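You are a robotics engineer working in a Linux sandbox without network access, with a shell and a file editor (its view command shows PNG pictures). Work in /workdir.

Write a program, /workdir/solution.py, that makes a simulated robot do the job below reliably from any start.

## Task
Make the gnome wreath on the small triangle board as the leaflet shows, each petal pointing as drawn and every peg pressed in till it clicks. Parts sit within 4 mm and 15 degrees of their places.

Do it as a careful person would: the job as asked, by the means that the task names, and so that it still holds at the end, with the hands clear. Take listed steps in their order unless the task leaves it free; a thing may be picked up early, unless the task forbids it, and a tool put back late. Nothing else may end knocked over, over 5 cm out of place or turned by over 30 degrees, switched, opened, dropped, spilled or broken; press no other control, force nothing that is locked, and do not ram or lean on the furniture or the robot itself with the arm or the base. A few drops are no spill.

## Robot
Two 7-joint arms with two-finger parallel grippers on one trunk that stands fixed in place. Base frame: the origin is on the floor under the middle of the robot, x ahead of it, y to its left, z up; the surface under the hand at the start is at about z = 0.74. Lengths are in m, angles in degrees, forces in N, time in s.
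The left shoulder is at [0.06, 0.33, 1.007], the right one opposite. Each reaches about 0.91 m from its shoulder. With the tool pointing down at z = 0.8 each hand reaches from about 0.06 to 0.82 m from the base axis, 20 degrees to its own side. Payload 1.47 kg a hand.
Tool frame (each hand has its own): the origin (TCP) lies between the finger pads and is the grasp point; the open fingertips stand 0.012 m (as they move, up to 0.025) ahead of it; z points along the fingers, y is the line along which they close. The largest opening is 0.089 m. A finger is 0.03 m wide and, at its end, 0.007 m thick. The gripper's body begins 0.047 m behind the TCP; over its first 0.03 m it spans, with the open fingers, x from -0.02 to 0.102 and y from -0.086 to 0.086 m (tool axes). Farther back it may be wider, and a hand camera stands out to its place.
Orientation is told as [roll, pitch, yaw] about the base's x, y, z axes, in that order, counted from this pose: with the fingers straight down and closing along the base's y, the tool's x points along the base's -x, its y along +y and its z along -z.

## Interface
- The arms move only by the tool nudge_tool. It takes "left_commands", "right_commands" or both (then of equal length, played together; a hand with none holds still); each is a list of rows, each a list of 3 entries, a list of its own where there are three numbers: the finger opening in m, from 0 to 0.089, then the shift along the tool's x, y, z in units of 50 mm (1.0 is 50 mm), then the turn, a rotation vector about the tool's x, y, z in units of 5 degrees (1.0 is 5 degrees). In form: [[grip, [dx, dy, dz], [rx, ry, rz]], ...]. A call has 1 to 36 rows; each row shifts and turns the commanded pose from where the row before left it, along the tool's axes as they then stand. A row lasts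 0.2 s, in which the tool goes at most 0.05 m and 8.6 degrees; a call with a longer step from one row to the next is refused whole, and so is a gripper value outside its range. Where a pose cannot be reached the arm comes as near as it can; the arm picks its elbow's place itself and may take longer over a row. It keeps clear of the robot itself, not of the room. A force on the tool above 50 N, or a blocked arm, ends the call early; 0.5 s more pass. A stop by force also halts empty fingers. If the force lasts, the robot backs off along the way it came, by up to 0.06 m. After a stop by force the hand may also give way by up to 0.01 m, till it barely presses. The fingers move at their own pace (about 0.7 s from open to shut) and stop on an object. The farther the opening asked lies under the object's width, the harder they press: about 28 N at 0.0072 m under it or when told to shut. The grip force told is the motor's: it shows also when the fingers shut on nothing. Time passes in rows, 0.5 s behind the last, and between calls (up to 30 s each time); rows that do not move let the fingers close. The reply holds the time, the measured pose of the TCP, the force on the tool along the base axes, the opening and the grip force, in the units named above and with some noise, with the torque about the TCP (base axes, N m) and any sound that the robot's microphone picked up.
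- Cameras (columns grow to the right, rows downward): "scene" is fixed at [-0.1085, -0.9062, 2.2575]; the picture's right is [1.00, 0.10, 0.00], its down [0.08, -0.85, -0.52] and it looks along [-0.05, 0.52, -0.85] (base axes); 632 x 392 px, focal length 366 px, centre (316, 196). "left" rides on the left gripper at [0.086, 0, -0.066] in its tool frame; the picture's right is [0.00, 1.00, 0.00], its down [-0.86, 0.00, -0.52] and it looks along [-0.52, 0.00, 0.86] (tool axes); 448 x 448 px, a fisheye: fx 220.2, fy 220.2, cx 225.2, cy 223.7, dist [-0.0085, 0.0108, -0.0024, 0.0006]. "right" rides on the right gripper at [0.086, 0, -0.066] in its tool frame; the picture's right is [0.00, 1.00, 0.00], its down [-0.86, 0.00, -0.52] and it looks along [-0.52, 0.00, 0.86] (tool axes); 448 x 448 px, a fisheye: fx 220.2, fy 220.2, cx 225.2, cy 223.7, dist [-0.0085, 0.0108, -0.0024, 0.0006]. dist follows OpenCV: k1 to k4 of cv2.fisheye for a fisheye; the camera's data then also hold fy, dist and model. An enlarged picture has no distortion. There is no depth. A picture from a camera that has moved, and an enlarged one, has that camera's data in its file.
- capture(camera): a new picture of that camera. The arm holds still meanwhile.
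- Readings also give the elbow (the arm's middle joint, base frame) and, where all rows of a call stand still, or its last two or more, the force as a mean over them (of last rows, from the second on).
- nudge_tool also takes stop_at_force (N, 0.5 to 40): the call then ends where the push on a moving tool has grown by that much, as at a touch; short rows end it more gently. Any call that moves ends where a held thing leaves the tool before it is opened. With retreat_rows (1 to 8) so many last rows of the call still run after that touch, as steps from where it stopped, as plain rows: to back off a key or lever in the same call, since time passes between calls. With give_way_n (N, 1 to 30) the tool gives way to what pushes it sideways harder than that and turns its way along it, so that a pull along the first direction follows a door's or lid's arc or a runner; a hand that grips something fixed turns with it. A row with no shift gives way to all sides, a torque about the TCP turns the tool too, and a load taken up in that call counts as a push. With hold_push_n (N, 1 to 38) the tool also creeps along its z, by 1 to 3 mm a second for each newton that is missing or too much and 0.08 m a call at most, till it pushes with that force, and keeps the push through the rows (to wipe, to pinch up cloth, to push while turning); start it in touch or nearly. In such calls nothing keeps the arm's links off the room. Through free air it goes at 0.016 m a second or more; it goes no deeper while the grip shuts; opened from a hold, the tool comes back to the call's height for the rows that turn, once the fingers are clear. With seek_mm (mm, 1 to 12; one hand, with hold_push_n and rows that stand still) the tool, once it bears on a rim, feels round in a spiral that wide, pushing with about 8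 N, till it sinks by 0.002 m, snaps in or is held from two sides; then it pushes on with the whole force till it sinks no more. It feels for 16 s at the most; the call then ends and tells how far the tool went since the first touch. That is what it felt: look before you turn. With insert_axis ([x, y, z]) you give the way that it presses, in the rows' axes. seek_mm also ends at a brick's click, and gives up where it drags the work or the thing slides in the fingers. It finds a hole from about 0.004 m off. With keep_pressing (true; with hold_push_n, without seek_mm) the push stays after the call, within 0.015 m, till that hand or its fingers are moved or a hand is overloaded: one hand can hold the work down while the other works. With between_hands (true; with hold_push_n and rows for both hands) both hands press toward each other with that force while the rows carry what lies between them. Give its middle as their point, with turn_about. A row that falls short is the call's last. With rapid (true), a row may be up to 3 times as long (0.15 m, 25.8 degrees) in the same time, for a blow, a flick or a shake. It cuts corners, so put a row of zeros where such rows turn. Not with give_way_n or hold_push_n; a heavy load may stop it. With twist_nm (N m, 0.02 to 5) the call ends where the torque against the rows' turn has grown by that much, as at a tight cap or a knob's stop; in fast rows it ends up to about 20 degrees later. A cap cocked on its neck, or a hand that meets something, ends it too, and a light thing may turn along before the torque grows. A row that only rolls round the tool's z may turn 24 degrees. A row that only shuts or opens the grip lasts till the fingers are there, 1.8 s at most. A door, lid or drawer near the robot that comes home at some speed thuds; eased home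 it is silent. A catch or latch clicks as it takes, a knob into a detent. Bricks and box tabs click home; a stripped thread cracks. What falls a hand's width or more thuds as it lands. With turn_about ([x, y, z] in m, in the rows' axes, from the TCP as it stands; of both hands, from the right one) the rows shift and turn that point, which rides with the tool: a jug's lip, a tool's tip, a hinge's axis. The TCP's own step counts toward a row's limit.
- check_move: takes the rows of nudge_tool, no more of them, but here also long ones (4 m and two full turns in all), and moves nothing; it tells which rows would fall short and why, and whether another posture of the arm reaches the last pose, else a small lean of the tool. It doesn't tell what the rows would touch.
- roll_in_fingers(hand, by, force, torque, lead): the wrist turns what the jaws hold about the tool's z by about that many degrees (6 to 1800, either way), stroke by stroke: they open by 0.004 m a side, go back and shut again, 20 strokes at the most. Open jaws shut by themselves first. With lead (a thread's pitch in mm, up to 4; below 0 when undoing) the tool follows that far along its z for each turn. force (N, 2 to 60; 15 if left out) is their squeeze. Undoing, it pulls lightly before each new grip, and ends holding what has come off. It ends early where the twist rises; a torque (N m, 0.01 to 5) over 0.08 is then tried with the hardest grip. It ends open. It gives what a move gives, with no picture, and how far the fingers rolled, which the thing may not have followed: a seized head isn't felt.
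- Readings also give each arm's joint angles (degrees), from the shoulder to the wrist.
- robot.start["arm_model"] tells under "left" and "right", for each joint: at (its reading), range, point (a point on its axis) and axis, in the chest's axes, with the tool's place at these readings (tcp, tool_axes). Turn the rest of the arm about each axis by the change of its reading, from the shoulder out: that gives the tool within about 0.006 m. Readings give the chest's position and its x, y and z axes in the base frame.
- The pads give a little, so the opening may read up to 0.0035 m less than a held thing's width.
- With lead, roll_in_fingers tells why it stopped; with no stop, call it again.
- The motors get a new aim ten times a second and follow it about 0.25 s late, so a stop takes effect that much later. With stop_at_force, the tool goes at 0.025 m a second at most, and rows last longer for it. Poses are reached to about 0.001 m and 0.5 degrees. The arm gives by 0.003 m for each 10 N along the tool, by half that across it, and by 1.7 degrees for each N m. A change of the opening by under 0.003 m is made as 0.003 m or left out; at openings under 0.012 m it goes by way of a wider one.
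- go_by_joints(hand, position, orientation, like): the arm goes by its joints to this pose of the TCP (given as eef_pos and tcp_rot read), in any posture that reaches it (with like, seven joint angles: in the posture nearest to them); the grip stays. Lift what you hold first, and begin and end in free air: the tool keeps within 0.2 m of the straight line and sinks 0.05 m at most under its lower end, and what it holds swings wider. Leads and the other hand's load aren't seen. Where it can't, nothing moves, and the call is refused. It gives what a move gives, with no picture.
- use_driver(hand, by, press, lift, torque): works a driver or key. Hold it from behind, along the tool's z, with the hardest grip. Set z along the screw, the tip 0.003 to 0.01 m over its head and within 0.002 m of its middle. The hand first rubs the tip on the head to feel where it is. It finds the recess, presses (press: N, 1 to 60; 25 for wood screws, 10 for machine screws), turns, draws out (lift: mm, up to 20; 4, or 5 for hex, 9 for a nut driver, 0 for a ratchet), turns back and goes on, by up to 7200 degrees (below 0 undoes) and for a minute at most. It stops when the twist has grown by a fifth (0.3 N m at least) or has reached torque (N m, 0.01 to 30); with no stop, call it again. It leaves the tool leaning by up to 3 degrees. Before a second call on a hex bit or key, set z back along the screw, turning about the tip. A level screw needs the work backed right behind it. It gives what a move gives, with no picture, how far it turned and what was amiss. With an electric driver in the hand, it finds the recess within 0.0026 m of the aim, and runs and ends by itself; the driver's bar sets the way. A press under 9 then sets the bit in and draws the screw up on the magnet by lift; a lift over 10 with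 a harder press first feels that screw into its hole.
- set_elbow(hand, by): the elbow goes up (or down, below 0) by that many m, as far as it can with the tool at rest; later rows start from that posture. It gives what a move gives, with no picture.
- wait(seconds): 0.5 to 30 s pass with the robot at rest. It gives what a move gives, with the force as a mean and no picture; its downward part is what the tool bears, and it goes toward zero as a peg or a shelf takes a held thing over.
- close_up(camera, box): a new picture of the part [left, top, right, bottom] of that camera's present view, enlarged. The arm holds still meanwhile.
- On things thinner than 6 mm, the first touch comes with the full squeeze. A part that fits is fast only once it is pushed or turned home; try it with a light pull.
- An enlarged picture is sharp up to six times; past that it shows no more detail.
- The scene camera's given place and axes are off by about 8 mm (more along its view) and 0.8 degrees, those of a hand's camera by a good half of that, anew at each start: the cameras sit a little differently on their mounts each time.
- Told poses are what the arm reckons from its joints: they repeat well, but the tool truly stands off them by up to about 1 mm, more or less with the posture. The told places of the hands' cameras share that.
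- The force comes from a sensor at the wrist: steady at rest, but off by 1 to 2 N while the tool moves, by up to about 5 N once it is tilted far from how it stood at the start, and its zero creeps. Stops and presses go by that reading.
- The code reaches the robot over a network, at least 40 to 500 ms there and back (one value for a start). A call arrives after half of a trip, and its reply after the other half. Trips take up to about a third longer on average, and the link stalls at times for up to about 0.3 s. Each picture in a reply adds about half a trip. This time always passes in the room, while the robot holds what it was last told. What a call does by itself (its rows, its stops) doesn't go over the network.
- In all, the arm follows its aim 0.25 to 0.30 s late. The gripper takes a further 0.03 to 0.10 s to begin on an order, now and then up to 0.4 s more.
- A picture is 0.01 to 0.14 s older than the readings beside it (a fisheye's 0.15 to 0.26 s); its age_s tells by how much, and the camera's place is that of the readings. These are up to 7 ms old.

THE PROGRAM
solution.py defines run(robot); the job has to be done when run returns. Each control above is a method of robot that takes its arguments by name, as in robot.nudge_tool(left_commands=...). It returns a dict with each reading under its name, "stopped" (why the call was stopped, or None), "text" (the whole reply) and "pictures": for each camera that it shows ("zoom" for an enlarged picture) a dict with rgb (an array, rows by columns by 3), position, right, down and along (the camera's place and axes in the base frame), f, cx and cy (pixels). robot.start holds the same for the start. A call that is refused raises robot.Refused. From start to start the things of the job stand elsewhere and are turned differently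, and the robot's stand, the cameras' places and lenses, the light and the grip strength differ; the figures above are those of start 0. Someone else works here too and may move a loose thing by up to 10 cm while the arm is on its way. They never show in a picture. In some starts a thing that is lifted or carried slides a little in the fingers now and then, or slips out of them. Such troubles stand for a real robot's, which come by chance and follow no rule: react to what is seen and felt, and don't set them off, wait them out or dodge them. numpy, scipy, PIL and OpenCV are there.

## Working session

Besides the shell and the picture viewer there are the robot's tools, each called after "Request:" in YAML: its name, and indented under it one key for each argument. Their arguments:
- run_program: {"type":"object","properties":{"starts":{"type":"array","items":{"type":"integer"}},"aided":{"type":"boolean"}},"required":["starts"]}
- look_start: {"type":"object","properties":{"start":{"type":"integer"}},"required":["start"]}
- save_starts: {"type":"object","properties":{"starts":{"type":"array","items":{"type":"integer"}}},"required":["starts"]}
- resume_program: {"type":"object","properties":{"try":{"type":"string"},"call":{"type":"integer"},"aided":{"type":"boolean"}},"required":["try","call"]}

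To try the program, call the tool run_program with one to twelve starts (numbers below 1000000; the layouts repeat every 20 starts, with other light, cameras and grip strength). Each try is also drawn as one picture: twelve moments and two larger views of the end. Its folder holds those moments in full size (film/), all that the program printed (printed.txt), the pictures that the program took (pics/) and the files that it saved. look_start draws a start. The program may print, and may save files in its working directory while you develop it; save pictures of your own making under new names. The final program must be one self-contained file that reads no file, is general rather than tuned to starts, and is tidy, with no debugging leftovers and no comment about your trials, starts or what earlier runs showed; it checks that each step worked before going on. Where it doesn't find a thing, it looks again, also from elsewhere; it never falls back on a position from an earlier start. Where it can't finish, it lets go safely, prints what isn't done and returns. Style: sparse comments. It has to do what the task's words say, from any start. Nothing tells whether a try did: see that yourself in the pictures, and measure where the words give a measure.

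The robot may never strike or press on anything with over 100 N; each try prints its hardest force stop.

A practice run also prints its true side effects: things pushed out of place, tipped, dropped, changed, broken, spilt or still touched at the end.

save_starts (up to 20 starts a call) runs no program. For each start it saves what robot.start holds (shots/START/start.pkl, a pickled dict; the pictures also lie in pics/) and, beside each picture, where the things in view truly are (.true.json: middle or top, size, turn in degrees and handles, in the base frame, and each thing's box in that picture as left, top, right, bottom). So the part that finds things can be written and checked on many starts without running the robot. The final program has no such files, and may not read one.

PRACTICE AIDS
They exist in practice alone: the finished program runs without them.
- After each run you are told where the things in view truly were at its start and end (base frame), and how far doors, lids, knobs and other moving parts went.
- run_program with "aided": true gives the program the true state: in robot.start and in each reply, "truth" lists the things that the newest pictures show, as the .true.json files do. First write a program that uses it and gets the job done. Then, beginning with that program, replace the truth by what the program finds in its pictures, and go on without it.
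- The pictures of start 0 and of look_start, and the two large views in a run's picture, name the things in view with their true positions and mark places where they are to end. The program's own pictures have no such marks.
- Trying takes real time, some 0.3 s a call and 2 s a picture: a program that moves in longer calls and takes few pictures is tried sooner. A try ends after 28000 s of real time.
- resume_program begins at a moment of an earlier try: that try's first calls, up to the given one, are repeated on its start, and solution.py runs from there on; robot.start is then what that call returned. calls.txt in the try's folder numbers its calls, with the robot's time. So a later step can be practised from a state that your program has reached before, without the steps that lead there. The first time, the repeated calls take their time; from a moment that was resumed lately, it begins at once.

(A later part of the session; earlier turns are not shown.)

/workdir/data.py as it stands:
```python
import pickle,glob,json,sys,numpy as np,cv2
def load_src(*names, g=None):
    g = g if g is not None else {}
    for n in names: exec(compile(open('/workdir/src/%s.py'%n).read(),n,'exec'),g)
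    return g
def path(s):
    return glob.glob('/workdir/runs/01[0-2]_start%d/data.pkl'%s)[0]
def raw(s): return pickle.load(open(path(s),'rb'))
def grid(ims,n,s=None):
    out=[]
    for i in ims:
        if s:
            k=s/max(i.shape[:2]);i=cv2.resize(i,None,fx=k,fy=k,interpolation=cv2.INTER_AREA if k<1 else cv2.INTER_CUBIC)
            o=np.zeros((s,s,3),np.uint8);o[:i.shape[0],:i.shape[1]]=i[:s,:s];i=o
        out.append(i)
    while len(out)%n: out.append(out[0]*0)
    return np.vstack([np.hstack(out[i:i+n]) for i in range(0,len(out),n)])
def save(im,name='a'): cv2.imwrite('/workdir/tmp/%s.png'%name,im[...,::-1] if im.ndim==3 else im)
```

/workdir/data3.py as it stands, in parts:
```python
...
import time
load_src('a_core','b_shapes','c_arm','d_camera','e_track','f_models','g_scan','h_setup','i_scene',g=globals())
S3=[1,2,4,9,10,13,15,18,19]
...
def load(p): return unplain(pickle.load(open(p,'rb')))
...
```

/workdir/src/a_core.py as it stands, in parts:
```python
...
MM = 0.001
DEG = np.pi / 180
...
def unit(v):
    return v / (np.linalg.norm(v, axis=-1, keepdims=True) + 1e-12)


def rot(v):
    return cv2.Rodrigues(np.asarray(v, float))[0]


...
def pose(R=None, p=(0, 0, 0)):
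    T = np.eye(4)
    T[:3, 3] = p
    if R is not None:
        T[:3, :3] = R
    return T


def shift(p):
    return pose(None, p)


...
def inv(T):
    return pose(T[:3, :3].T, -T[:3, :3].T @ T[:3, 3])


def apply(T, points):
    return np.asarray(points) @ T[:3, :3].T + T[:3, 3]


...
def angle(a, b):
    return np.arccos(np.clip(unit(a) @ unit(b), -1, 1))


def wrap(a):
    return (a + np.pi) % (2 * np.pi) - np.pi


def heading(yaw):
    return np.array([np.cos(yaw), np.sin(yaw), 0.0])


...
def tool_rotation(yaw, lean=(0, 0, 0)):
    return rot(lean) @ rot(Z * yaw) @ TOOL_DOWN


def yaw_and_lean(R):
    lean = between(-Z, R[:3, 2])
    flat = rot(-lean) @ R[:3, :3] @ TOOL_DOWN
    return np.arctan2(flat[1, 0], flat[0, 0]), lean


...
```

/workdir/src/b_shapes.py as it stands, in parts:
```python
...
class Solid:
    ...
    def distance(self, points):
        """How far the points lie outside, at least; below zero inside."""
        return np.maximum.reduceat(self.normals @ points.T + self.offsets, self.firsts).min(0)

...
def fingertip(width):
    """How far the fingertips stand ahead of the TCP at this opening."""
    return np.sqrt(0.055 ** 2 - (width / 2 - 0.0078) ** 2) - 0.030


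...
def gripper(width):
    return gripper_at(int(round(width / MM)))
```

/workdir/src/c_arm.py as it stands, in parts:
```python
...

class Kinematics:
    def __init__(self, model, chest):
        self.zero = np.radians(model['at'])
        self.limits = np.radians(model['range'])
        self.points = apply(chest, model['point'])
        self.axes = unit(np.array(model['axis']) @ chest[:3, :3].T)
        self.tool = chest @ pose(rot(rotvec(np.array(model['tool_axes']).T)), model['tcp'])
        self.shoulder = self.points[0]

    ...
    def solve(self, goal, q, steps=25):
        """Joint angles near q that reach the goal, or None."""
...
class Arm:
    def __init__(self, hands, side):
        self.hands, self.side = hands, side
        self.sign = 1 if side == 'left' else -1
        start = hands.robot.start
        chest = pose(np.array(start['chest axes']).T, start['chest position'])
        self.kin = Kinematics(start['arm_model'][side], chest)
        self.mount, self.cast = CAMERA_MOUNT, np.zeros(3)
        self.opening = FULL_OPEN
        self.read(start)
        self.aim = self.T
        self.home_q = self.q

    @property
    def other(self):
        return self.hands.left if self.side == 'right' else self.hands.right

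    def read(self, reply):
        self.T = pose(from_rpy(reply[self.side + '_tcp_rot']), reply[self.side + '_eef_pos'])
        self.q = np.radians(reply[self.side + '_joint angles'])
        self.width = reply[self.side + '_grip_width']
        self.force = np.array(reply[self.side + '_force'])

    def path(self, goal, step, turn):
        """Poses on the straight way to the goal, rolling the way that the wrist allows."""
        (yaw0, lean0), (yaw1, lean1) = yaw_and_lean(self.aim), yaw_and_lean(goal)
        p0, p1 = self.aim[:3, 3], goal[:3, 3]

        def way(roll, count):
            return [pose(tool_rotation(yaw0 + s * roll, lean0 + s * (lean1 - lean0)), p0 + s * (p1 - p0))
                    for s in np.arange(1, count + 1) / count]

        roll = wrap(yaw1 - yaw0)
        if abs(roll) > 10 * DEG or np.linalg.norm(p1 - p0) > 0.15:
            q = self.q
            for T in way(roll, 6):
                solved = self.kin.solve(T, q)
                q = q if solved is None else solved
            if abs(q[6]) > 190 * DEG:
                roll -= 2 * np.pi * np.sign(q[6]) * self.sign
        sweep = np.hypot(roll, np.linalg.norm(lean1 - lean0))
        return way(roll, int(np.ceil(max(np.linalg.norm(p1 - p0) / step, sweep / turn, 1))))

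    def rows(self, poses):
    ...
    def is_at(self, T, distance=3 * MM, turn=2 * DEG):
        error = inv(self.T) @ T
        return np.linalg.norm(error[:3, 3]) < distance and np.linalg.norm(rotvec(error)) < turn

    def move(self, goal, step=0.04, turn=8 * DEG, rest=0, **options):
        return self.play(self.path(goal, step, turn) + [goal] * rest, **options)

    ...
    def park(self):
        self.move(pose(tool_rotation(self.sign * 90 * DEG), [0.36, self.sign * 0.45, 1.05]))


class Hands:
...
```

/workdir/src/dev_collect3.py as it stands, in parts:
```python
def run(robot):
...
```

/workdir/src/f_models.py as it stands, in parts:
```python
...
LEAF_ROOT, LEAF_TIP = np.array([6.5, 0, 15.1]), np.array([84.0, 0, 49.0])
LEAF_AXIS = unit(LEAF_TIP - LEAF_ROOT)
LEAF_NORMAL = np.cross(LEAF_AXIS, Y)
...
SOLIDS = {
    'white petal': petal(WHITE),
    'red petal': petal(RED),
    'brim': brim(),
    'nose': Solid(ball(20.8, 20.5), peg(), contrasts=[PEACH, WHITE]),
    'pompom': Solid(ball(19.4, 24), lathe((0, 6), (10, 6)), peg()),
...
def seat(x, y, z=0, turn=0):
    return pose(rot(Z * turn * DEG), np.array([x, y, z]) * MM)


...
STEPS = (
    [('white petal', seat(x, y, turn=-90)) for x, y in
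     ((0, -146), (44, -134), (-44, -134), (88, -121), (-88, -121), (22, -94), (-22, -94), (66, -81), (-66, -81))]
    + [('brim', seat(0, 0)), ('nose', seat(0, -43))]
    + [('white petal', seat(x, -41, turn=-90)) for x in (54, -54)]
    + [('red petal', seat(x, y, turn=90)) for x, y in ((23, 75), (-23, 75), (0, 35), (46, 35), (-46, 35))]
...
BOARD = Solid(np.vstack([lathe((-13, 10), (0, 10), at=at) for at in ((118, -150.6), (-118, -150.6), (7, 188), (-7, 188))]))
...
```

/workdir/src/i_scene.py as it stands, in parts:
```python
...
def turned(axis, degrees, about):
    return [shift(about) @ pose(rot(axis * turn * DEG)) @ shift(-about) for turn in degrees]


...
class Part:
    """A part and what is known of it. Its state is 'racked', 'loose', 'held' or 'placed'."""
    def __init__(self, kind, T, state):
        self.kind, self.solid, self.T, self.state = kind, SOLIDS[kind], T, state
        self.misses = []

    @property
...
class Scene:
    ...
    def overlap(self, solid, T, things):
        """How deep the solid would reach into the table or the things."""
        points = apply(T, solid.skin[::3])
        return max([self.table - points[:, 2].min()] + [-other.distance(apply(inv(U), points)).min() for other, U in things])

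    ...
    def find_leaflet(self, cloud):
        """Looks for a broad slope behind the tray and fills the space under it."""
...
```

```bash
cd /workdir && cat > src/j_grasps.py <<'E'


# ---------------------------------------------------------------- grasps

# G is the tool's pose in the part's frame. Passes counts the hand-overs before it can be pressed in.
Grasp = namedtuple('Grasp', 'G width opening passes cost')

SYMMETRY = {'brim': 2, 'snowflake': 6, 'nose': 24, 'pompom': 24}


def spins(kind):
    return turned(Z, np.linspace(0, 360, SYMMETRY.get(kind, 1), endpoint=False), 0 * Z)


def grips(point, approach, closing, depth, width, passes, cost):
    """Grasps whose fingertips reach depth past the point, either way round, opened wide or just enough."""
    origin = np.array(point) * MM + approach * (depth * MM - fingertip(width * MM))
    return [Grasp(pose(np.array([np.cross(side, approach), side, approach]).T, origin),
                  width * MM, (width + play) * MM, passes, cost + extra)
            for side in (closing, -closing) for play, extra in ((16, 0), (9, 1))]


def peg_grips():
    return [grasp for turn in range(0, 180, 45) for grasp in grips((0, 0, -1.5), Z, heading(turn * DEG), 0, 6, 1, 1)]


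def petal_grips():
    found = peg_grips()
    for x, pitch, cost in ((-4.5, 0, 0), (-2, 0, 0.5), (-4.5, 20, 1), (-3, 40, 2)):
        found += grips((x, 0, 14), rot(-Y * pitch * DEG) @ -Z, Y, 8, 17, 0, cost)
    for pitch in (70, 100, 130, 155, 180, 205):
        found += grips((-1, 0, 6), rot(-Y * pitch * DEG) @ -Z, Y, 6, 17, 2, 0)
    for turn in range(-30, 211, 20):
        approach = rot(LEAF_NORMAL * turn * DEG) @ Y
        for along, depth, roll, cost in ((0.55, 10, 0, 0), (0.55, 4, 0, 1.5), (0.4, 9, 0, 1), (0.55, 9, 17, 1), (0.55, 9, -17, 1)):
            R = rot(LEAF_AXIS * roll * DEG)
            found += grips(LEAF_ROOT + along * (LEAF_TIP - LEAF_ROOT), R @ approach, R @ LEAF_NORMAL, depth, 11, 1, cost)
    return found


def ball_grips(radius, height):
    found = []
    for pitch in range(0, 166, 15):
        approach = rot(Y * pitch * DEG) @ -Z
        for roll in (0, -35, 35) if pitch else (0,):
            for depth, cost in ((10, 0), (6, 0.7)):
                found += grips(height * Z, approach, rot(approach * roll * DEG) @ Y, depth, 2 * radius,
                               int(pitch > 50), cost + abs(roll) / 35)
    return found


def brim_grips():
    found = []
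    for x in (0, -35, 35, -65, 65):
        for pitch in (0, -25, 25):
            cost, R = abs(x) / 40 + abs(pitch) / 25, rot(Y * pitch * DEG)
            found += grips((x, 0, 17.5), R @ -Z, Y, 7, 31, int(abs(x) > 40), cost)
            found += grips((x, 0, 17.5), R @ Z, Y, 7, 31, 1, cost)
            if abs(x) != 35:
                found += grips((x, 0, 17.5), rot(Z * pitch * DEG) @ Y, Z, 7, 35, 1, cost)
    return found


def snowflake_grips():
    knob = [grasp for turn in (0, 30) for grasp in grips((0, 0, 5.5), -Z, heading(turn * DEG), 0, 14.6, 0, 0)]
    return knob + peg_grips() + grips((0, 11, 2.2), -Y, Z, 0, 4, 2, 0)


GRASPS = {'white petal': petal_grips(), 'red petal': petal_grips(), 'brim': brim_grips(),
          'nose': ball_grips(20.8, 20.5), 'pompom': ball_grips(19.4, 24), 'snowflake': snowflake_grips()}
E
cat > src/k_plan.py <<'E'


# ---------------------------------------------------------------- planning
# A cost of one is a small drawback; an infinite cost rules a choice out.

PASS_COST = 4.0
MEETING = np.array([0.42, 0.0, 0.97])


def cheapest(options, rate):
    """The best of some (least cost, option) pairs, given a slow rating of what else each costs."""
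    best = np.inf, None
    for least, option in sorted(options, key=lambda pair: pair[0]):
        if least >= best[0]:
            break
        extra, choice = rate(option, best[0] - least)
        if least + extra < best[0]:
            best = least + extra, choice
    return best


def sparse(points, middle):
    """All the points close to the middle, and ever fewer farther out."""
    chance = np.random.default_rng(0).random(len(points))
    return points[chance * ((points - middle) ** 2).sum(1) ** 1.5 < 0.055 ** 3]


def crowding(tool, widths, points):
    """The cost of how close the hand comes to the points."""
    gap = min(gripper(width).distance(apply(inv(tool), points)).min() for width in widths) / MM
    return np.inf if gap < -4 else 0.6 * max(4 - gap, 0) + 2 * max(0.5 - gap, 0)


def tilt(tool):
    return angle(tool[:3, 2], -Z)


class Planner:
    def __init__(self, hands, scene, kind, place):
        self.hands, self.scene, self.kind = hands, scene, kind
        self.seat = scene.board @ place
        self.around_seat = self.surroundings(self.seat[:3, 3])
        self.onward_costs = {}

    def surroundings(self, middle, without=None):
        table = np.mgrid[-0.25:0.25:0.004, -0.25:0.25:0.004, 0:1].reshape(3, -1).T + [*middle[:2], self.scene.table]
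        skins = [apply(T, solid.skin) for solid, T in self.scene.things(middle, 0.2, without)]
        return sparse(np.vstack([table] + skins), middle)

    def seating(self, arm, grasp):
        """The cost of pressing the part in from this grasp, and the tool's pose for it."""
        if grasp.passes or tilt(self.seat @ grasp.G) > 52 * DEG:
            return np.inf, None

        def rate(tool, limit):
            cost = crowding(tool, (grasp.width, grasp.width + 9 * MM), self.around_seat)
            return cost + (arm.strain(tool) if cost < limit else 0), tool

        return cheapest([((tilt(self.seat @ grasp.G) / (30 * DEG)) ** 2 + 0.5 * (k > 0), self.seat @ spin @ grasp.G)
                         for k, spin in enumerate(spins(self.kind))], rate)

    def onward(self, arm, index):
        """The cost of all that follows once the arm has this grasp."""
        if (arm, index) not in self.onward_costs:
            grasp = GRASPS[self.kind][index]
            passed_on = PASS_COST * (grasp.passes or (1 if self.kind in SYMMETRY else 2))
            self.onward_costs[arm, index] = min(self.seating(arm, grasp)[0], passed_on + 2 * (not grasp.passes))
        return self.onward_costs[arm, index]

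    def choices(self, part):
        """All grasps of the part with their least costs; those that failed before cost more."""
        for index, grasp in enumerate(GRASPS[self.kind]):
            for spin in spins(self.kind):
                G = spin @ grasp.G
                doubt = sum(2.5 * np.exp(-np.abs(G - miss).sum()) + 0.5 * (G[:3, 2] @ miss[:3, 2] > 0.9) for miss in part.misses)
                yield grasp.cost + doubt + PASS_COST * grasp.passes, index, grasp._replace(G=G)

    def pick(self, parts):
        """The best part to take, the arm and the grasp."""
        options, around = [], {}
        for part in parts:
            on_board = BOARD.distance(apply(inv(self.scene.board), part.middle[None] * [1, 1, 0] + self.scene.board[2, 3] * Z))[0] < 0.02
            rank = 0 if part.state == 'racked' else -20 if on_board else 6 - 2 * part.examined
            for cost, index, grasp in self.choices(part):
                lean = tilt(part.T @ grasp.G)
                if lean < 62 * DEG:
                    options += [(rank + cost + (lean / (35 * DEG)) ** 2 + 8 * max(-arm.sign * part.middle[1], 0), (part, arm, index, grasp))
                                for arm in self.hands]

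        def rate(option, limit):
            part, arm, index, grasp = option
            if part not in around:
                things = self.scene.things(part.middle, 0.1, part)
                snag = max(self.scene.overlap(part.solid, shift(Z * rise) @ part.T, things) for rise in (0.015, 0.03, 0.045))
                around[part] = self.surroundings(part.middle, part), 5.0 * (snag > 2 * MM)
            tool, (points, cost) = part.T @ grasp.G, around[part]
            cost += crowding(tool, (grasp.width, grasp.opening), points)
            if cost < limit:
                cost += min(0.02 * (gripper(grasp.opening).distance(apply(inv(tool), self.scene.clutter)) < 0).sum(), 3)
                cost += max(arm.strain(tool), arm.strain(tool @ shift(-0.07 * Z)))
            if cost < limit:
                cost += self.onward(arm, index) - PASS_COST * grasp.passes
            return cost, (part, arm, grasp)

        return cheapest(options, rate)

    def meeting(self, giver, given, taken):
        """The cost and the part's pose at which both arms hold it with ease."""
        apart = unit(given.G[:3, 2] - taken.G[:3, 2]) * giver.sign
        along = unit(np.cross(apart, np.cross(given.G[:3, 2] + taken.G[:3, 2] + 1e-3 * given.G[:3, 0], apart)))
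        level = np.array([np.cross(apart, along), -apart, -along])

        def rate(T, limit):
            cost = giver.strain(T @ given.G)
            for back in (0, 0.15):
                cost += giver.other.strain(T @ taken.G @ shift(-back * Z)) / 2 if cost < limit else 0
            return cost, T

        poses = [pose(rot(Z * yaw * DEG) @ rot(Y * pitch * DEG) @ level, MEETING) @ shift(-SOLIDS[self.kind].middle)
                 for pitch in range(0, 360, 30) for yaw in (0, -25, 25)]
        return cheapest([(sum((tilt(T @ grasp.G) / (90 * DEG)) ** 4 / 2 for grasp in (given, taken)) + 0.3 * (k % 3 > 0), T)
                         for k, T in enumerate(poses)], rate)

    def hand_over(self, giver):
        """The other arm's best grasp of the part that the giver holds, and the part's pose for it."""
        given = giver.grasp
        middle = SOLIDS[self.kind].middle
        holding, opened = (sparse(apply(given.G, gripper(width).skin), middle) for width in (given.width, given.width + 10 * MM))

        def rate(option, limit):
            index, grasp = option
            cost = max(crowding(grasp.G, [grasp.opening], holding), crowding(grasp.G, [grasp.width], opened))
            if cost < limit:
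                cost += self.onward(giver.other, index) - PASS_COST * grasp.passes
            if cost >= limit:
                return np.inf, None
            strain, T = self.meeting(giver, given, grasp)
            return cost + strain, (grasp, T)

        return cheapest([(cost, (index, grasp)) for cost, index, grasp in self.choices(giver.part)
                         if angle(grasp.G[:3, 2], given.G[:3, 2]) > 55 * DEG], rate)
E
python - <<'E'
import re
p='/workdir/src/c_arm.py';s=open(p).read()
s=s.replace('''        self.aim = self.T
        self.home_q = self.q
''','''        self.aim = self.T
        self.part = self.grasp = None
        self.rest = pose(tool_rotation(self.sign * 90 * DEG), [0.36, self.sign * 0.45, 1.05])
        self.rest_q = self.joints_at(self.rest, self.T, self.q)
''')
s=s.replace('''    def path(self, goal, step, turn):
        """Poses on the straight way to the goal, rolling the way that the wrist allows."""
        (yaw0, lean0), (yaw1, lean1) = yaw_and_lean(self.aim), yaw_and_lean(goal)
        p0, p1 = self.aim[:3, 3], goal[:3, 3]

        def way(roll, count):
            return [pose(tool_rotation(yaw0 + s * roll, lean0 + s * (lean1 - lean0)), p0 + s * (p1 - p0))
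                    for s in np.arange(1, count + 1) / count]

        roll = wrap(yaw1 - yaw0)
        if abs(roll) > 10 * DEG or np.linalg.norm(p1 - p0) > 0.15:
            q = self.q
            for T in way(roll, 6):
                solved = self.kin.solve(T, q)
                q = q if solved is None else solved
            if abs(q[6]) > 190 * DEG:
                roll -= 2 * np.pi * np.sign(q[6]) * self.sign
        sweep = np.hypot(roll, np.linalg.norm(lean1 - lean0))
        return way(roll, int(np.ceil(max(np.linalg.norm(p1 - p0) / step, sweep / turn, 1))))
''','''    def joints_at(self, goal, start, q):
        """The joint angles after the straight way from start to goal, with no limit to the wrist's roll."""
        for T in straight_way(start, goal, 0, 3):
            q = self.kin.solve(T, q)
            if q is None:
                return None
        return q + np.eye(7)[6] * self.sign * roll_between(start, goal)

    def strain(self, T):
        """How awkward the pose is for this arm; infinite out of reach."""
        q = self.joints_at(T, self.rest, self.rest_q)
        if q is None:
            return np.inf
        elbow, wrist, roll = np.degrees([q[3], q[5], abs(wrap(q[6]))])
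        return (max(roll - 125, 0) / 30) ** 2 + (max(50 - elbow, elbow - 145, 0) / 15) ** 2 + (max(25 - wrist, wrist - 140, 0) / 20) ** 2

    def path(self, goal, step, turn):
        """Poses on the straight way to the goal, rolling the way that the wrist allows."""
        roll, length = roll_between(self.aim, goal), np.linalg.norm(goal[:3, 3] - self.aim[:3, 3])
        lean = np.linalg.norm(yaw_and_lean(goal)[1] - yaw_and_lean(self.aim)[1])
        if np.hypot(roll, lean) > 10 * DEG or length > 0.15:
            q = self.joints_at(goal, self.aim, self.q)
            wrist = self.q[6] + self.sign * roll if q is None else q[6]
            if abs(wrist) > 185 * DEG:
                roll -= 2 * np.pi * np.sign(wrist) * self.sign
        return straight_way(self.aim, goal, roll, int(np.ceil(max(length / step, np.hypot(roll, lean) / turn, 1))))
''')
s=s.replace('''class Kinematics:''','''def roll_between(start, goal):
    return wrap(yaw_and_lean(goal)[0] - yaw_and_lean(start)[0])


def straight_way(start, goal, roll, count):
    (yaw, lean), last_lean = yaw_and_lean(start), yaw_and_lean(goal)[1]
    return [pose(tool_rotation(yaw + s * roll, lean + s * (last_lean - lean)), (1 - s) * start[:3, 3] + s * goal[:3, 3])
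            for s in np.arange(1, count + 1) / count]


class Kinematics:''')
s=s.replace('''        self.move(pose(tool_rotation(self.sign * 90 * DEG), [0.36, self.sign * 0.45, 1.05]))''','''        if not self.is_at(self.rest):
            self.move(self.rest)''')
open(p,'w').write(s)
p='/workdir/src/i_scene.py';s=open(p).read()
s=s.replace("        self.misses = []\n","        self.examined, self.misses = False, []\n")
open(p,'w').write(s)
E
cat > data4.py <<'E'
from data import *
import time
exec(open('/workdir/data3.py').read().replace("'i_scene',","'i_scene','j_grasps','k_plan',"))
class FakeRobot:
    def __init__(s,start): s.start=start
def hands(s): return Hands(FakeRobot(pickle.load(open('/workdir/shots/%d/start.pkl'%s,'rb'))))
def gname(g): return 'p%d w%d/%d at%s z%s'%(g.passes,g.width*1000,g.opening*1000,np.round((g.G[:3,3]+g.G[:3,2]*fingertip(g.width))*1000).astype(int).tolist(),np.round(g.G[:3,2],1).tolist())
E
cat > pl1.py <<'E'
from data4 import *
for s in map(int,sys.argv[1:]):
    H=hands(s);d=pickle.load(open('runs/015_start%d/data.pkl'%s,'rb'));sc=Scene(d['boards'][0])
    sc.parts=[Part(*p) for p in pickle.load(open('tmp/parts%d.pkl'%s,'rb'))];sc.find_leaflet(np.load('tmp/cl%d.npy'%s))
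    print('layout',s);racked=[]
    for n,(kind,place) in enumerate(STEPS):
        t=time.time();P=Planner(H,sc,kind,place);ps=[p for p in sc.parts if p.kind==kind and p.state!='placed']
        if not ps: print(n,kind,'none');continue
        c,ch=P.pick(ps)
        if ch is None: print(n,kind,'NO PICK',len(ps));ps[0].state='placed';ps[0].T=P.seat;continue
        part,arm,g=ch;st=part.state;out='%d %s %s c%.1f %s %s tilt%d'%(n,kind[:5],st,c,arm.side[0],gname(g),tilt(part.T@g.G)/DEG);k=0
        for k in range(4):
            arm.part,arm.grasp=part,g;c2,tool=P.seating(arm,g)
            if c2<PASS_COST+2: break
            c3,ch=P.hand_over(arm)
            if ch is None: out+=' NO HANDOVER';break
            g0=g;g,T=ch;arm=arm.other;out+=' -> c%.1f %s (%d,%d)'%(c3,gname(g),tilt(T@g0.G)/DEG,tilt(T@g.G)/DEG)
        out+=' seat%.1f %.1fs'%(c2,time.time()-t)
        if st=='racked' and k==0: racked.append('%d%s:%.1f'%(n,arm.side[0],c))
        else: print(out)
        part.state='placed';part.T=P.seat
    print(' '.join(racked))
E
export OMP_NUM_THREADS=1 OPENBLAS_NUM_THREADS=1; timeout 550 python pl1.py 1 4
```

```text
layout 1
9 brim loose c10.1 l p1 w31/47 at[0, 0, 24] z[0.0, 0.0, 1.0] tilt8 -> c3.3 p0 w31/47 at[35, 0, 11] z[0.0, 0.0, -1.0] (90,90) seat0.5 3.4s
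10 nose loose c11.0 l p1 w41/57 at[-10, 0, 20] z[-1.0, 0.0, -0.0] tilt7 -> c4.0 p0 w41/57 at[1, -1, 15] z[0.2, -0.2, -1.0] (50,50) seat0.3 22.7s
12 white loose c13.6 r p0 w17/26 at[-5, 0, 6] z[0.0, 0.0, -1.0] tilt36 seat0.0 0.5s
0r:0.0 1r:0.0 2r:0.0 3r:0.0 4r:0.0 5r:0.0 6r:0.0 7r:0.0 8r:0.7 11r:0.2 13l:0.0 14l:0.0 15l:2.0 16l:2.0 17l:2.6 18l:0.7 19l:0.0
layout 4
10 nose loose c11.1 r p0 w41/57 at[-2, -4, 16] z[-0.4, -0.6, -0.7] tilt19 seat3.0 28.7s
11 white loose c10.1 r p1 w11/27 at[48, 10, 33] z[-0.2, 1.0, -0.1] tilt10 -> c0.4 p0 w17/33 at[-5, 0, 6] z[0.0, 0.0, -1.0] (50,50) seat0.0 0.6s
12 white loose c11.4 r p1 w6/22 at[0, 0, -2] z[0.0, 0.0, 1.0] tilt22 -> c1.0 p0 w17/33 at[-5, 0, 6] z[0.0, 0.0, -1.0] (90,90) seat0.0 0.8s
16 red p loose c11.2 l p1 w6/22 at[0, 0, -2] z[0.0, 0.0, 1.0] tilt14 -> c4.0 p1 w11/27 at[54, 9, 36] z[0.5, 0.9, 0.2] (39,39) -> c5.0 p1 w6/22 at[0, 0, -2] z[0.0, 0.0, 1.0] (39,39) -> c4.0 p1 w11/27 at[54, 9, 36] z[0.5, 0.9, 0.2] (39,39) -> c5.0 p1 w6/22 at[0, 0, -2] z[0.0, 0.0, 1.0] (39,39) seatinf 4.2s
17 red p racked c9.0 r p0 w17/33 at[-5, 0, 6] z[0.0, 0.0, -1.0] tilt0 -> c4.1 p1 w11/27 at[48, -10, 33] z[-0.2, -1.0, -0.1] (43,43) -> c5.4 p1 w6/22 at[0, 0, -2] z[0.0, 0.0, 1.0] (46,46) -> c3.0 p0 w17/33 at[-2, 0, 6] z[0.0, 0.0, -1.0] (90,90) seat1.5 2.5s
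18 pompo loose c10.8 l p1 w38/54 at[-2, -6, 24] z[-0.3, -1.0, -0.0] tilt9 -> c4.4 p0 w38/54 at[1, 0, 18] z[0.2, 0.1, -1.0] (48,48) seat0.8 11.8s
19 snowf loose c6.0 l p0 w14/30 at[0, 0, 5] z[0.0, 0.0, -1.0] tilt0 seat0.0 0.3s
0r:0.0 1r:0.0 2r:0.1 3r:0.0 4r:0.6 5r:1.0 6r:1.7 7l:2.4 8r:2.9 9l:0.0 13l:0.0 14l:0.7 15l:4.4
```

```bash
cd /workdir && python - <<'E'
p='/workdir/src/k_plan.py';s=open(p).read()
a=s.index("    def onward(self");b=s.index("    def choices(self")
s=s[:a]+'''    def finish(self, arm, index):
        if (arm, index) not in self.finishes:
            self.finishes[arm, index] = self.seating(arm, GRASPS[self.kind][index])[0]
        return self.finishes[arm, index]

    def after_passes(self, arm, count):
        """The cost of so many hand-overs and of pressing from the best grasp then."""
        last = arm.other if count % 2 else arm
        options = [(grasp.cost + (tilt(grasp.G) / (30 * DEG)) ** 2, k) for k, grasp in enumerate(GRASPS[self.kind]) if not grasp.passes]
        return PASS_COST * count + cheapest(options, lambda k, limit: (self.finish(last, k), None))[0]

    def regrasping(self, arm, grasp):
        count = grasp.passes or (2 if self.kind.endswith(('petal', 'flake')) else 1)
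        return min(self.after_passes(arm, count), self.after_passes(arm, count + 1) + 2) + 2 * (not grasp.passes)

    def onward(self, arm, index):
        """The cost of all that follows once the arm has this grasp."""
        return min(self.finish(arm, index), self.regrasping(arm, GRASPS[self.kind][index]))

'''+s[b:]
s=s.replace("self.onward_costs = {}","self.finishes = {}")
open(p,'w').write(s)
p='/workdir/src/c_arm.py';s=open(p).read()
s=s.replace("(max(50 - elbow, elbow - 145, 0) / 15) ** 2 + (max(25 - wrist, wrist - 140, 0) / 20) ** 2","(max(50 - elbow, elbow - 155, 0) / 15) ** 2 + (max(15 - wrist, wrist - 140, 0) / 25) ** 2")
open(p,'w').write(s)
p='/workdir/pl1.py';s=open(p).read()
s=s.replace("if c2<PASS_COST+2: break","if c2<=P.regrasping(arm,g): break")
open(p,'w').write(s)
E
cat > t2.py <<'E'
from data4 import *
H=hands(4)
for a in H:
  print(a.side,np.degrees(a.rest_q).round())
  for p in ([.344,.035,.79],[.39,-.146,.79],[.25,-.3,.79],[.6,-.1,.79],[.66,.36,.78],[.3,.3,.79]):
    for yaw in (90,-90):
        T=pose(tool_rotation(yaw*DEG),p);t=time.time();q=a.joints_at(T,a.rest,a.rest_q)
        print(p,yaw,None if q is None else np.degrees(wrap(q)).round().astype(int),'%.1f'%a.strain(T),'%.0fms'%((time.time()-t)*500),end=' | ')
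    print()
import cProfile,pstats
s=4;d=pickle.load(open('runs/015_start%d/data.pkl'%s,'rb'));sc=Scene(d['boards'][0])
sc.parts=[Part(*p) for p in pickle.load(open('tmp/parts%d.pkl'%s,'rb'))]
P=Planner(H,sc,*STEPS[10]);cProfile.run("P.pick([p for p in sc.parts if p.kind=='nose'])",'tmp/prof');pstats.Stats('tmp/prof').sort_stats('cumtime').print_stats(14)
E
export OMP_NUM_THREADS=1 OPENBLAS_NUM_THREADS=1; timeout 550 python t2.py | cut -c1-170
```

```text
left [ 23. -38. -33. 131. -20.  83. -91.]
[0.344, 0.035, 0.79] 90 [ 49   8  -2 141   1  31 -44] 0.0 3ms | [0.344, 0.035, 0.79] -90 [ 49   8  -2 141   1  31 136] 0.1 3ms | 
[0.39, -0.146, 0.79] 90 [ 53  33   3 101  -2  45 -33] 0.0 3ms | [0.39, -0.146, 0.79] -90 [ 53  33   3 101  -2  45 147] 0.5 3ms | 
[0.25, -0.3, 0.79] 90 [ 60  50  19  75 -17  58  -8] 0.0 3ms | [0.25, -0.3, 0.79] -90 [ 60  50  19  75 -17  58 172] 2.5 2ms | 
[0.6, -0.1, 0.79] 90 [ 46  58 -13  60  12  64 -57] 0.0 2ms | [0.6, -0.1, 0.79] -90 [ 46  58 -13  60  12  64 123] 0.0 2ms | 
[0.66, 0.36, 0.78] 90 [  28   46  -38   94   34   53 -113] 0.0 2ms | [0.66, 0.36, 0.78] -90 [ 28  46 -38  94  34  53  67] 0.0 2ms | 
[0.3, 0.3, 0.79] 90 [ 28 -26 -28 174 -23  32 -67] 1.5 2ms | [0.3, 0.3, 0.79] -90 [ 28 -26 -28 174 -23  32 113] 1.5 2ms | 
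right [ 65. -68. -48. 127. -45. 106. -63.]
[0.344, 0.035, 0.79] 90 None inf 8ms | [0.344, 0.035, 0.79] -90 None inf 7ms | 
[0.39, -0.146, 0.79] 90 [122 -41 -95 143 -58  50 161] 1.4 3ms | [0.39, -0.146, 0.79] -90 [122 -41 -95 143 -58  50 -19] 0.0 3ms | 
[0.25, -0.3, 0.79] 90 None inf 6ms | [0.25, -0.3, 0.79] -90 None inf 6ms | 
[0.6, -0.1, 0.79] 90 [ 156  -57 -117   95  -56   65  145] 0.4 2ms | [0.6, -0.1, 0.79] -90 [ 156  -57 -117   95  -56   65  -35] 0.0 2ms | 
[0.66, 0.36, 0.78] 90 None inf 5ms | [0.66, 0.36, 0.78] -90 None inf 6ms | 
[0.3, 0.3, 0.79] 90 [ 93  60 -42  67  39  66 141] 0.3 4ms | [0.3, 0.3, 0.79] -90 [ 93  60 -42  67  39  66 -39] 0.0 3ms | 
Fri Jan  1 17:29:01 2027    tmp/prof

         2238953 function calls (2238782 primitive calls) in 16.226 seconds

   Ordered by: cumulative time
   List reduced from 187 to 14 due to restriction <14>

   ncalls  tottime  percall  cumtime  percall filename:lineno(function)
        1    0.000    0.000   16.226   16.226 {built-in method builtins.exec}
        1    0.001    0.001   16.226   16.226 <string>:1(<module>)
        1    0.022    0.022   16.225   16.225 k_plan:89(pick)
    169/1    0.009    0.000   15.748   15.748 k_plan:10(cheapest)
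      842    0.017    0.000   15.741    0.019 k_plan:101(rate)
     1603    0.017    0.000   13.139    0.008 k_plan:28(crowding)
     6940    0.013    0.000   13.122    0.002 {built-in method builtins.min}
     4809    0.022    0.000   13.109    0.003 k_plan:30(<genexpr>)
     3309    1.896    0.001   12.586    0.004 b_shapes:49(distance)
     3309   10.496    0.003   10.496    0.003 {method 'reduceat' of 'numpy.ufunc' objects}
       62    0.000    0.000    9.555    0.154 k_plan:77(onward)
      310    0.001    0.000    9.290    0.030 k_plan:62(finish)
       44    0.006    0.000    9.289    0.211 k_plan:50(seating)
      761    0.006    0.000    9.221    0.012 k_plan:55(rate)
```

```bash
cd /workdir && for s in 10 18; do grep -h "nudge" runs/015_start$s/log.txt | awk 'NR%3==0' | sed -e 's/F \[[^]]*\]//' -e 's/w 0.0887//' -e 's/nudge//' | cut -c1-130 | head -34; echo; done; grep -h -c "stopped\|short" runs/015_start*/log.txt
```

```text
   #4 12.2  r 1  [0.3603, -0.45, 1.0496] [0.2, 0.0, -89.9]  w 0.0888 q [-14, -30, -6, 131, -3, 78, -108]  1.0s
   #9 22.4  l 9  [0.4581, -0.0448, 0.9043] [8.6, 23.6, 58.8]  w 0.0888 q [20, 24, 15, 98, 19, 67, -96]  1.9s
   #15 30.6  l 6  [0.5006, 0.118, 0.987] [-0.1, 0.2, 149.9]  w 0.0888 q [6, 2, 19, 110, -1, 66, -3]  1.3s
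   #21 36.5  l 6  [0.5499, 0.4778, 0.9869] [0.0, 0.1, 149.8]  w 0.0888 q [-14, 7, -2, 105, 0, 67, -47]  1.9s
   #27 42.2  l 6  [0.4308, 0.1772, 0.9871] [0.0, 0.1, 149.9]  w 0.0888 q [0, -15, 21, 128, 5, 65, -12]  1.8s
   #33 48.8  l 10  [0.3859, 0.0399, 0.9867] [-0.1, 0.2, 90.1]  w 0.0888 q [4, -8, 35, 121, 5, 65, -53]  2.2s
   #39 54.8  l 6  [0.3338, 0.3998, 0.9867] [-0.2, 0.1, 89.9]  w 0.0888 q [-12, -39, -1, 147, -1, 71, -103]  1.6s
   #45 62.1  l 6  [0.2996, 0.2532, 0.9868] [0.1, -0.2, -0.1]  w 0.0888 q [31, -47, -10, 151, -8, 75, -153]  1.5s
   #51 68.1  l 6  [0.3515, -0.1067, 0.9865] [-0.1, 0.0, -0.1]  w 0.0888 q [46, 10, 10, 101, -1, 68, -122]  1.4s
   #57 77.8  l 11  [0.6162, 0.253, 0.8998] [0.2, 0.1, 149.6]  w 0.0888 q [33, 23, -29, 100, 13, 59, -31]  2.1s
   #63 86.6  l 11  [0.3167, 0.1178, 0.8999] [0.2, 0.0, -70.1]  w 0.0888 q [82, -28, -41, 149, -23, 55, 168]  2.3s
   #69 95.4  l 11  [0.3167, 0.1175, 0.9003] [0.1, 0.2, 80.1]  w 0.0888 q [116, -62, -65, 145, -55, 80, -15]  2.0s
   #74 105.8  r 16  [0.4129, -0.0995, 0.927] [-0.2, 0.3, 14.2]  w 0.0888 q [23, -6, 9, 130, 1, 55, -161]  3.2s
   #80 117.0  r 15  [0.3006, -0.1565, 0.8945] [-11.1, 28.0, -168.6]  w 0.0888 q [62, -62, -41, 178, -61, 38, 60]  4.4s
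   #86 123.4  r 6  [0.5403, -0.4047, 0.9858] [-0.1, 0.1, -179.8]  w 0.0888 q [92, -30, -88, 109, -31, 74, 14]  1.4s
   #92 129.2  r 6  [0.4217, -0.5856, 0.986] [0.0, 0.1, -179.8]  w 0.0888 q [54, -37, -73, 117, -36, 77, -6]  1.6s
   #98 135.0  r 6  [0.3693, -0.2263, 0.9853] [0.0, 0.0, -179.9]  w 0.0888 q [57, -35, -32, 140, -18, 71, 36]  1.5s
   #104 142.4  r 6  [0.335, -0.2004, 0.9853] [-0.3, 0.0, 90.1]  w 0.0888 q [52, -37, -22, 144, -14, 71, 128]  1.6s
   #110 148.1  r 6  [0.3883, -0.5609, 0.9866] [-0.2, 0.1, 90.1]  w 0.0888 q [43, -39, -63, 126, -35, 77, 85]  1.6s
   #116 155.5  r 6  [0.3517, -0.3461, 0.986] [-0.2, 0.0, 0.3]  w 0.0888 q [-15, -37, 10, 146, 6, 70, 170]  1.5s
   #122 163.0  r 11  [0.3347, -0.3186, 0.8997] [0.2, 0.1, 70.2]  w 0.0888 q [-43, -48, 44, 157, 34, 65, 83]  2.6s
   #128 171.9  r 11  [0.3349, -0.3185, 0.8997] [0.0, -0.1, -80.0]  w 0.0888 q [0, -35, 2, 159, 1, 55, -98]  2.4s
   #134 180.0  r 11  [0.5523, -0.3368, 0.8994] [0.0, 0.0, -80.0]  w 0.0888 q [20, 9, -22, 118, 4, 53, -104]  2.1s
   #140 188.8  r 11  [0.5525, -0.3368, 0.8997] [-0.3, -0.1, 70.2]  w 0.0888 q [37, 10, -40, 118, 8, 53, 102]  2.3s
   #146 196.8  r 11  [0.5608, -0.503, 0.9001] [0.3, 0.0, -149.6]  w 0.0888 q [2, 16, -23, 109, 7, 55, -54]  2.3s
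   #151 208.8  r 3  [0.5604, -0.5034, 0.8997] [0.0, -0.1, -9.9]  w 0.0888 q [32, 26, -59, 108, 26, 60, 152]  1.5s

   #4 12.3  r 1  [0.3593, -0.4501, 1.051] [0.0, -0.1, -90.1]  w 0.0888 q [-19, -30, -1, 131, -1, 79, -110]  1.3s
   #9 22.9  l 9  [0.4592, -0.0346, 0.9038] [8.9, 23.6, 59.6]  w 0.0888 q [20, 23, 14, 99, 19, 67, -96]  2.0s
   #15 31.6  l 6  [0.5037, 0.1262, 0.9865] [0.0, 0.0, 150.0]  w 0.0888 q [5, 3, 20, 110, -1, 66, -4]  1.4s
   #21 37.9  l 6  [0.5532, 0.4855, 0.9865] [0.0, 0.0, 150.0]  w 0.0888 q [-16, 8, -1, 103, 0, 68, -47]  1.6s
   #27 44.2  l 6  [0.4336, 0.1853, 0.9868] [0.0, -0.1, 150.0]  w 0.0888 q [-2, -15, 21, 128, 6, 66, -13]  1.4s
   #33 51.4  l 10  [0.3882, 0.0493, 0.9862] [-0.2, -0.2, 90.0]  w 0.0888 q [3, -9, 35, 122, 5, 65, -54]  2.1s
   #39 57.6  l 6  [0.3374, 0.4094, 0.9867] [0.0, -0.1, 90.0]  w 0.0888 q [-13, -37, -1, 146, -1, 71, -104]  1.4s
   #45 65.5  l 6  [0.3037, 0.2635, 0.9861] [0.0, -0.2, 0.0]  w 0.0888 q [32, -47, -13, 151, -10, 75, -154]  1.4s
   #51 71.7  l 6  [0.3529, -0.0967, 0.9865] [0.0, -0.2, 0.0]  w 0.0888 q [48, 8, 7, 103, -1, 67, -123]  1.8s
   #57 81.8  l 11  [0.5485, 0.2637, 0.901] [0.2, 0.0, 150.0]  w 0.0888 q [31, 9, -25, 117, 5, 53, -26]  3.0s
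   #63 89.9  l 5  [0.5774, 0.1584, 0.9007] [0.0, 0.0, -70.0]  w 0.0888 q [47, 20, -32, 104, 13, 58, 119]  1.3s
   #69 99.2  l 11  [0.5778, 0.1585, 0.9002] [-0.1, -0.1, 80.1]  w 0.0888 q [22, 18, -4, 105, 1, 56, -82]  2.2s
   #74 109.3  r 16  [0.4158, -0.0904, 0.9292] [0.0, 0.2, 15.1]  w 0.0888 q [17, -5, 16, 129, 1, 56, -162]  3.4s
   #80 119.5  r 15  [0.304, -0.1486, 0.8954] [-11.3, 28.1, -168.0]  w 0.0888 q [27, -52, 19, 180, 29, 22, 5]  2.8s
   #86 126.5  r 6  [0.5413, -0.3971, 0.9879] [-0.1, 0.0, -179.8]  w 0.0888 q [-11, 2, 3, 110, 0, 66, -8]  1.4s
   #92 132.7  r 6  [0.4218, -0.5765, 0.9872] [-0.1, 0.0, -179.8]  w 0.0888 q [-24, -6, -9, 121, -1, 65, -33]  1.5s
   #98 139.0  r 6  [0.3711, -0.2168, 0.9874] [0.0, 0.0, -179.8]  w 0.0888 q [-6, -30, 22, 139, 12, 69, 8]  1.5s
   #104 146.9  r 6  [0.3372, -0.3629, 0.9875] [0.2, -0.1, -89.9]  w 0.0888 q [-4, -39, -2, 147, -1, 71, -95]  1.7s
   #110 153.2  r 6  [0.3871, -0.7228, 0.9872] [0.2, -0.1, -89.9]  w 0.0888 q [-16, 8, -36, 105, 5, 67, -144]  1.6s
   #116 165.5  r 6  [0.3533, -0.337, 0.9878] [-0.1, 0.1, -0.1]  w 0.0888 q [-19, -37, 14, 145, 9, 71, 169]  1.5s
   #122 173.3  r 11  [0.4432, -0.3277, 0.9013] [0.0, 0.0, 70.2]  w 0.0888 q [-71, -31, 67, 138, 34, 59, 83]  2.6s
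   #128 182.6  r 11  [0.443, -0.3273, 0.9014] [0.1, 0.0, -79.9]  w 0.0888 q [-35, -14, 34, 140, 10, 51, -107]  2.3s
   #134 190.8  r 11  [0.3484, -0.3144, 0.9015] [0.1, -0.1, -80.0]  w 0.0888 q [-20, -34, 23, 157, 15, 56, -109]  2.1s
   #140 200.3  r 11  [0.3487, -0.3145, 0.9013] [-0.1, 0.1, 70.1]  w 0.0888 q [-61, -61, 57, 153, 48, 77, 71]  2.3s
   #146 209.4  r 11  [0.5865, -0.4726, 0.9016] [0.0, -0.2, -149.8]  w 0.0888 q [-151, -26, 129, 104, 23, 60, -61]  2.2s
   #151 221.8  r 3  [0.5863, -0.4722, 0.9014] [-0.2, 0.0, -9.8]  w 0.0888 q [-133, -60, 91, 100, 61, 83, 137]  1.3s
   #157 231.6  r 11  [0.5032, -0.4342, 0.9014] [-0.1, 0.0, -150.0]  w 0.0888 q [-113, -12, 97, 125, 16, 53, -55]  2.5s

0
0
0
0
1
0
0
0
1
```

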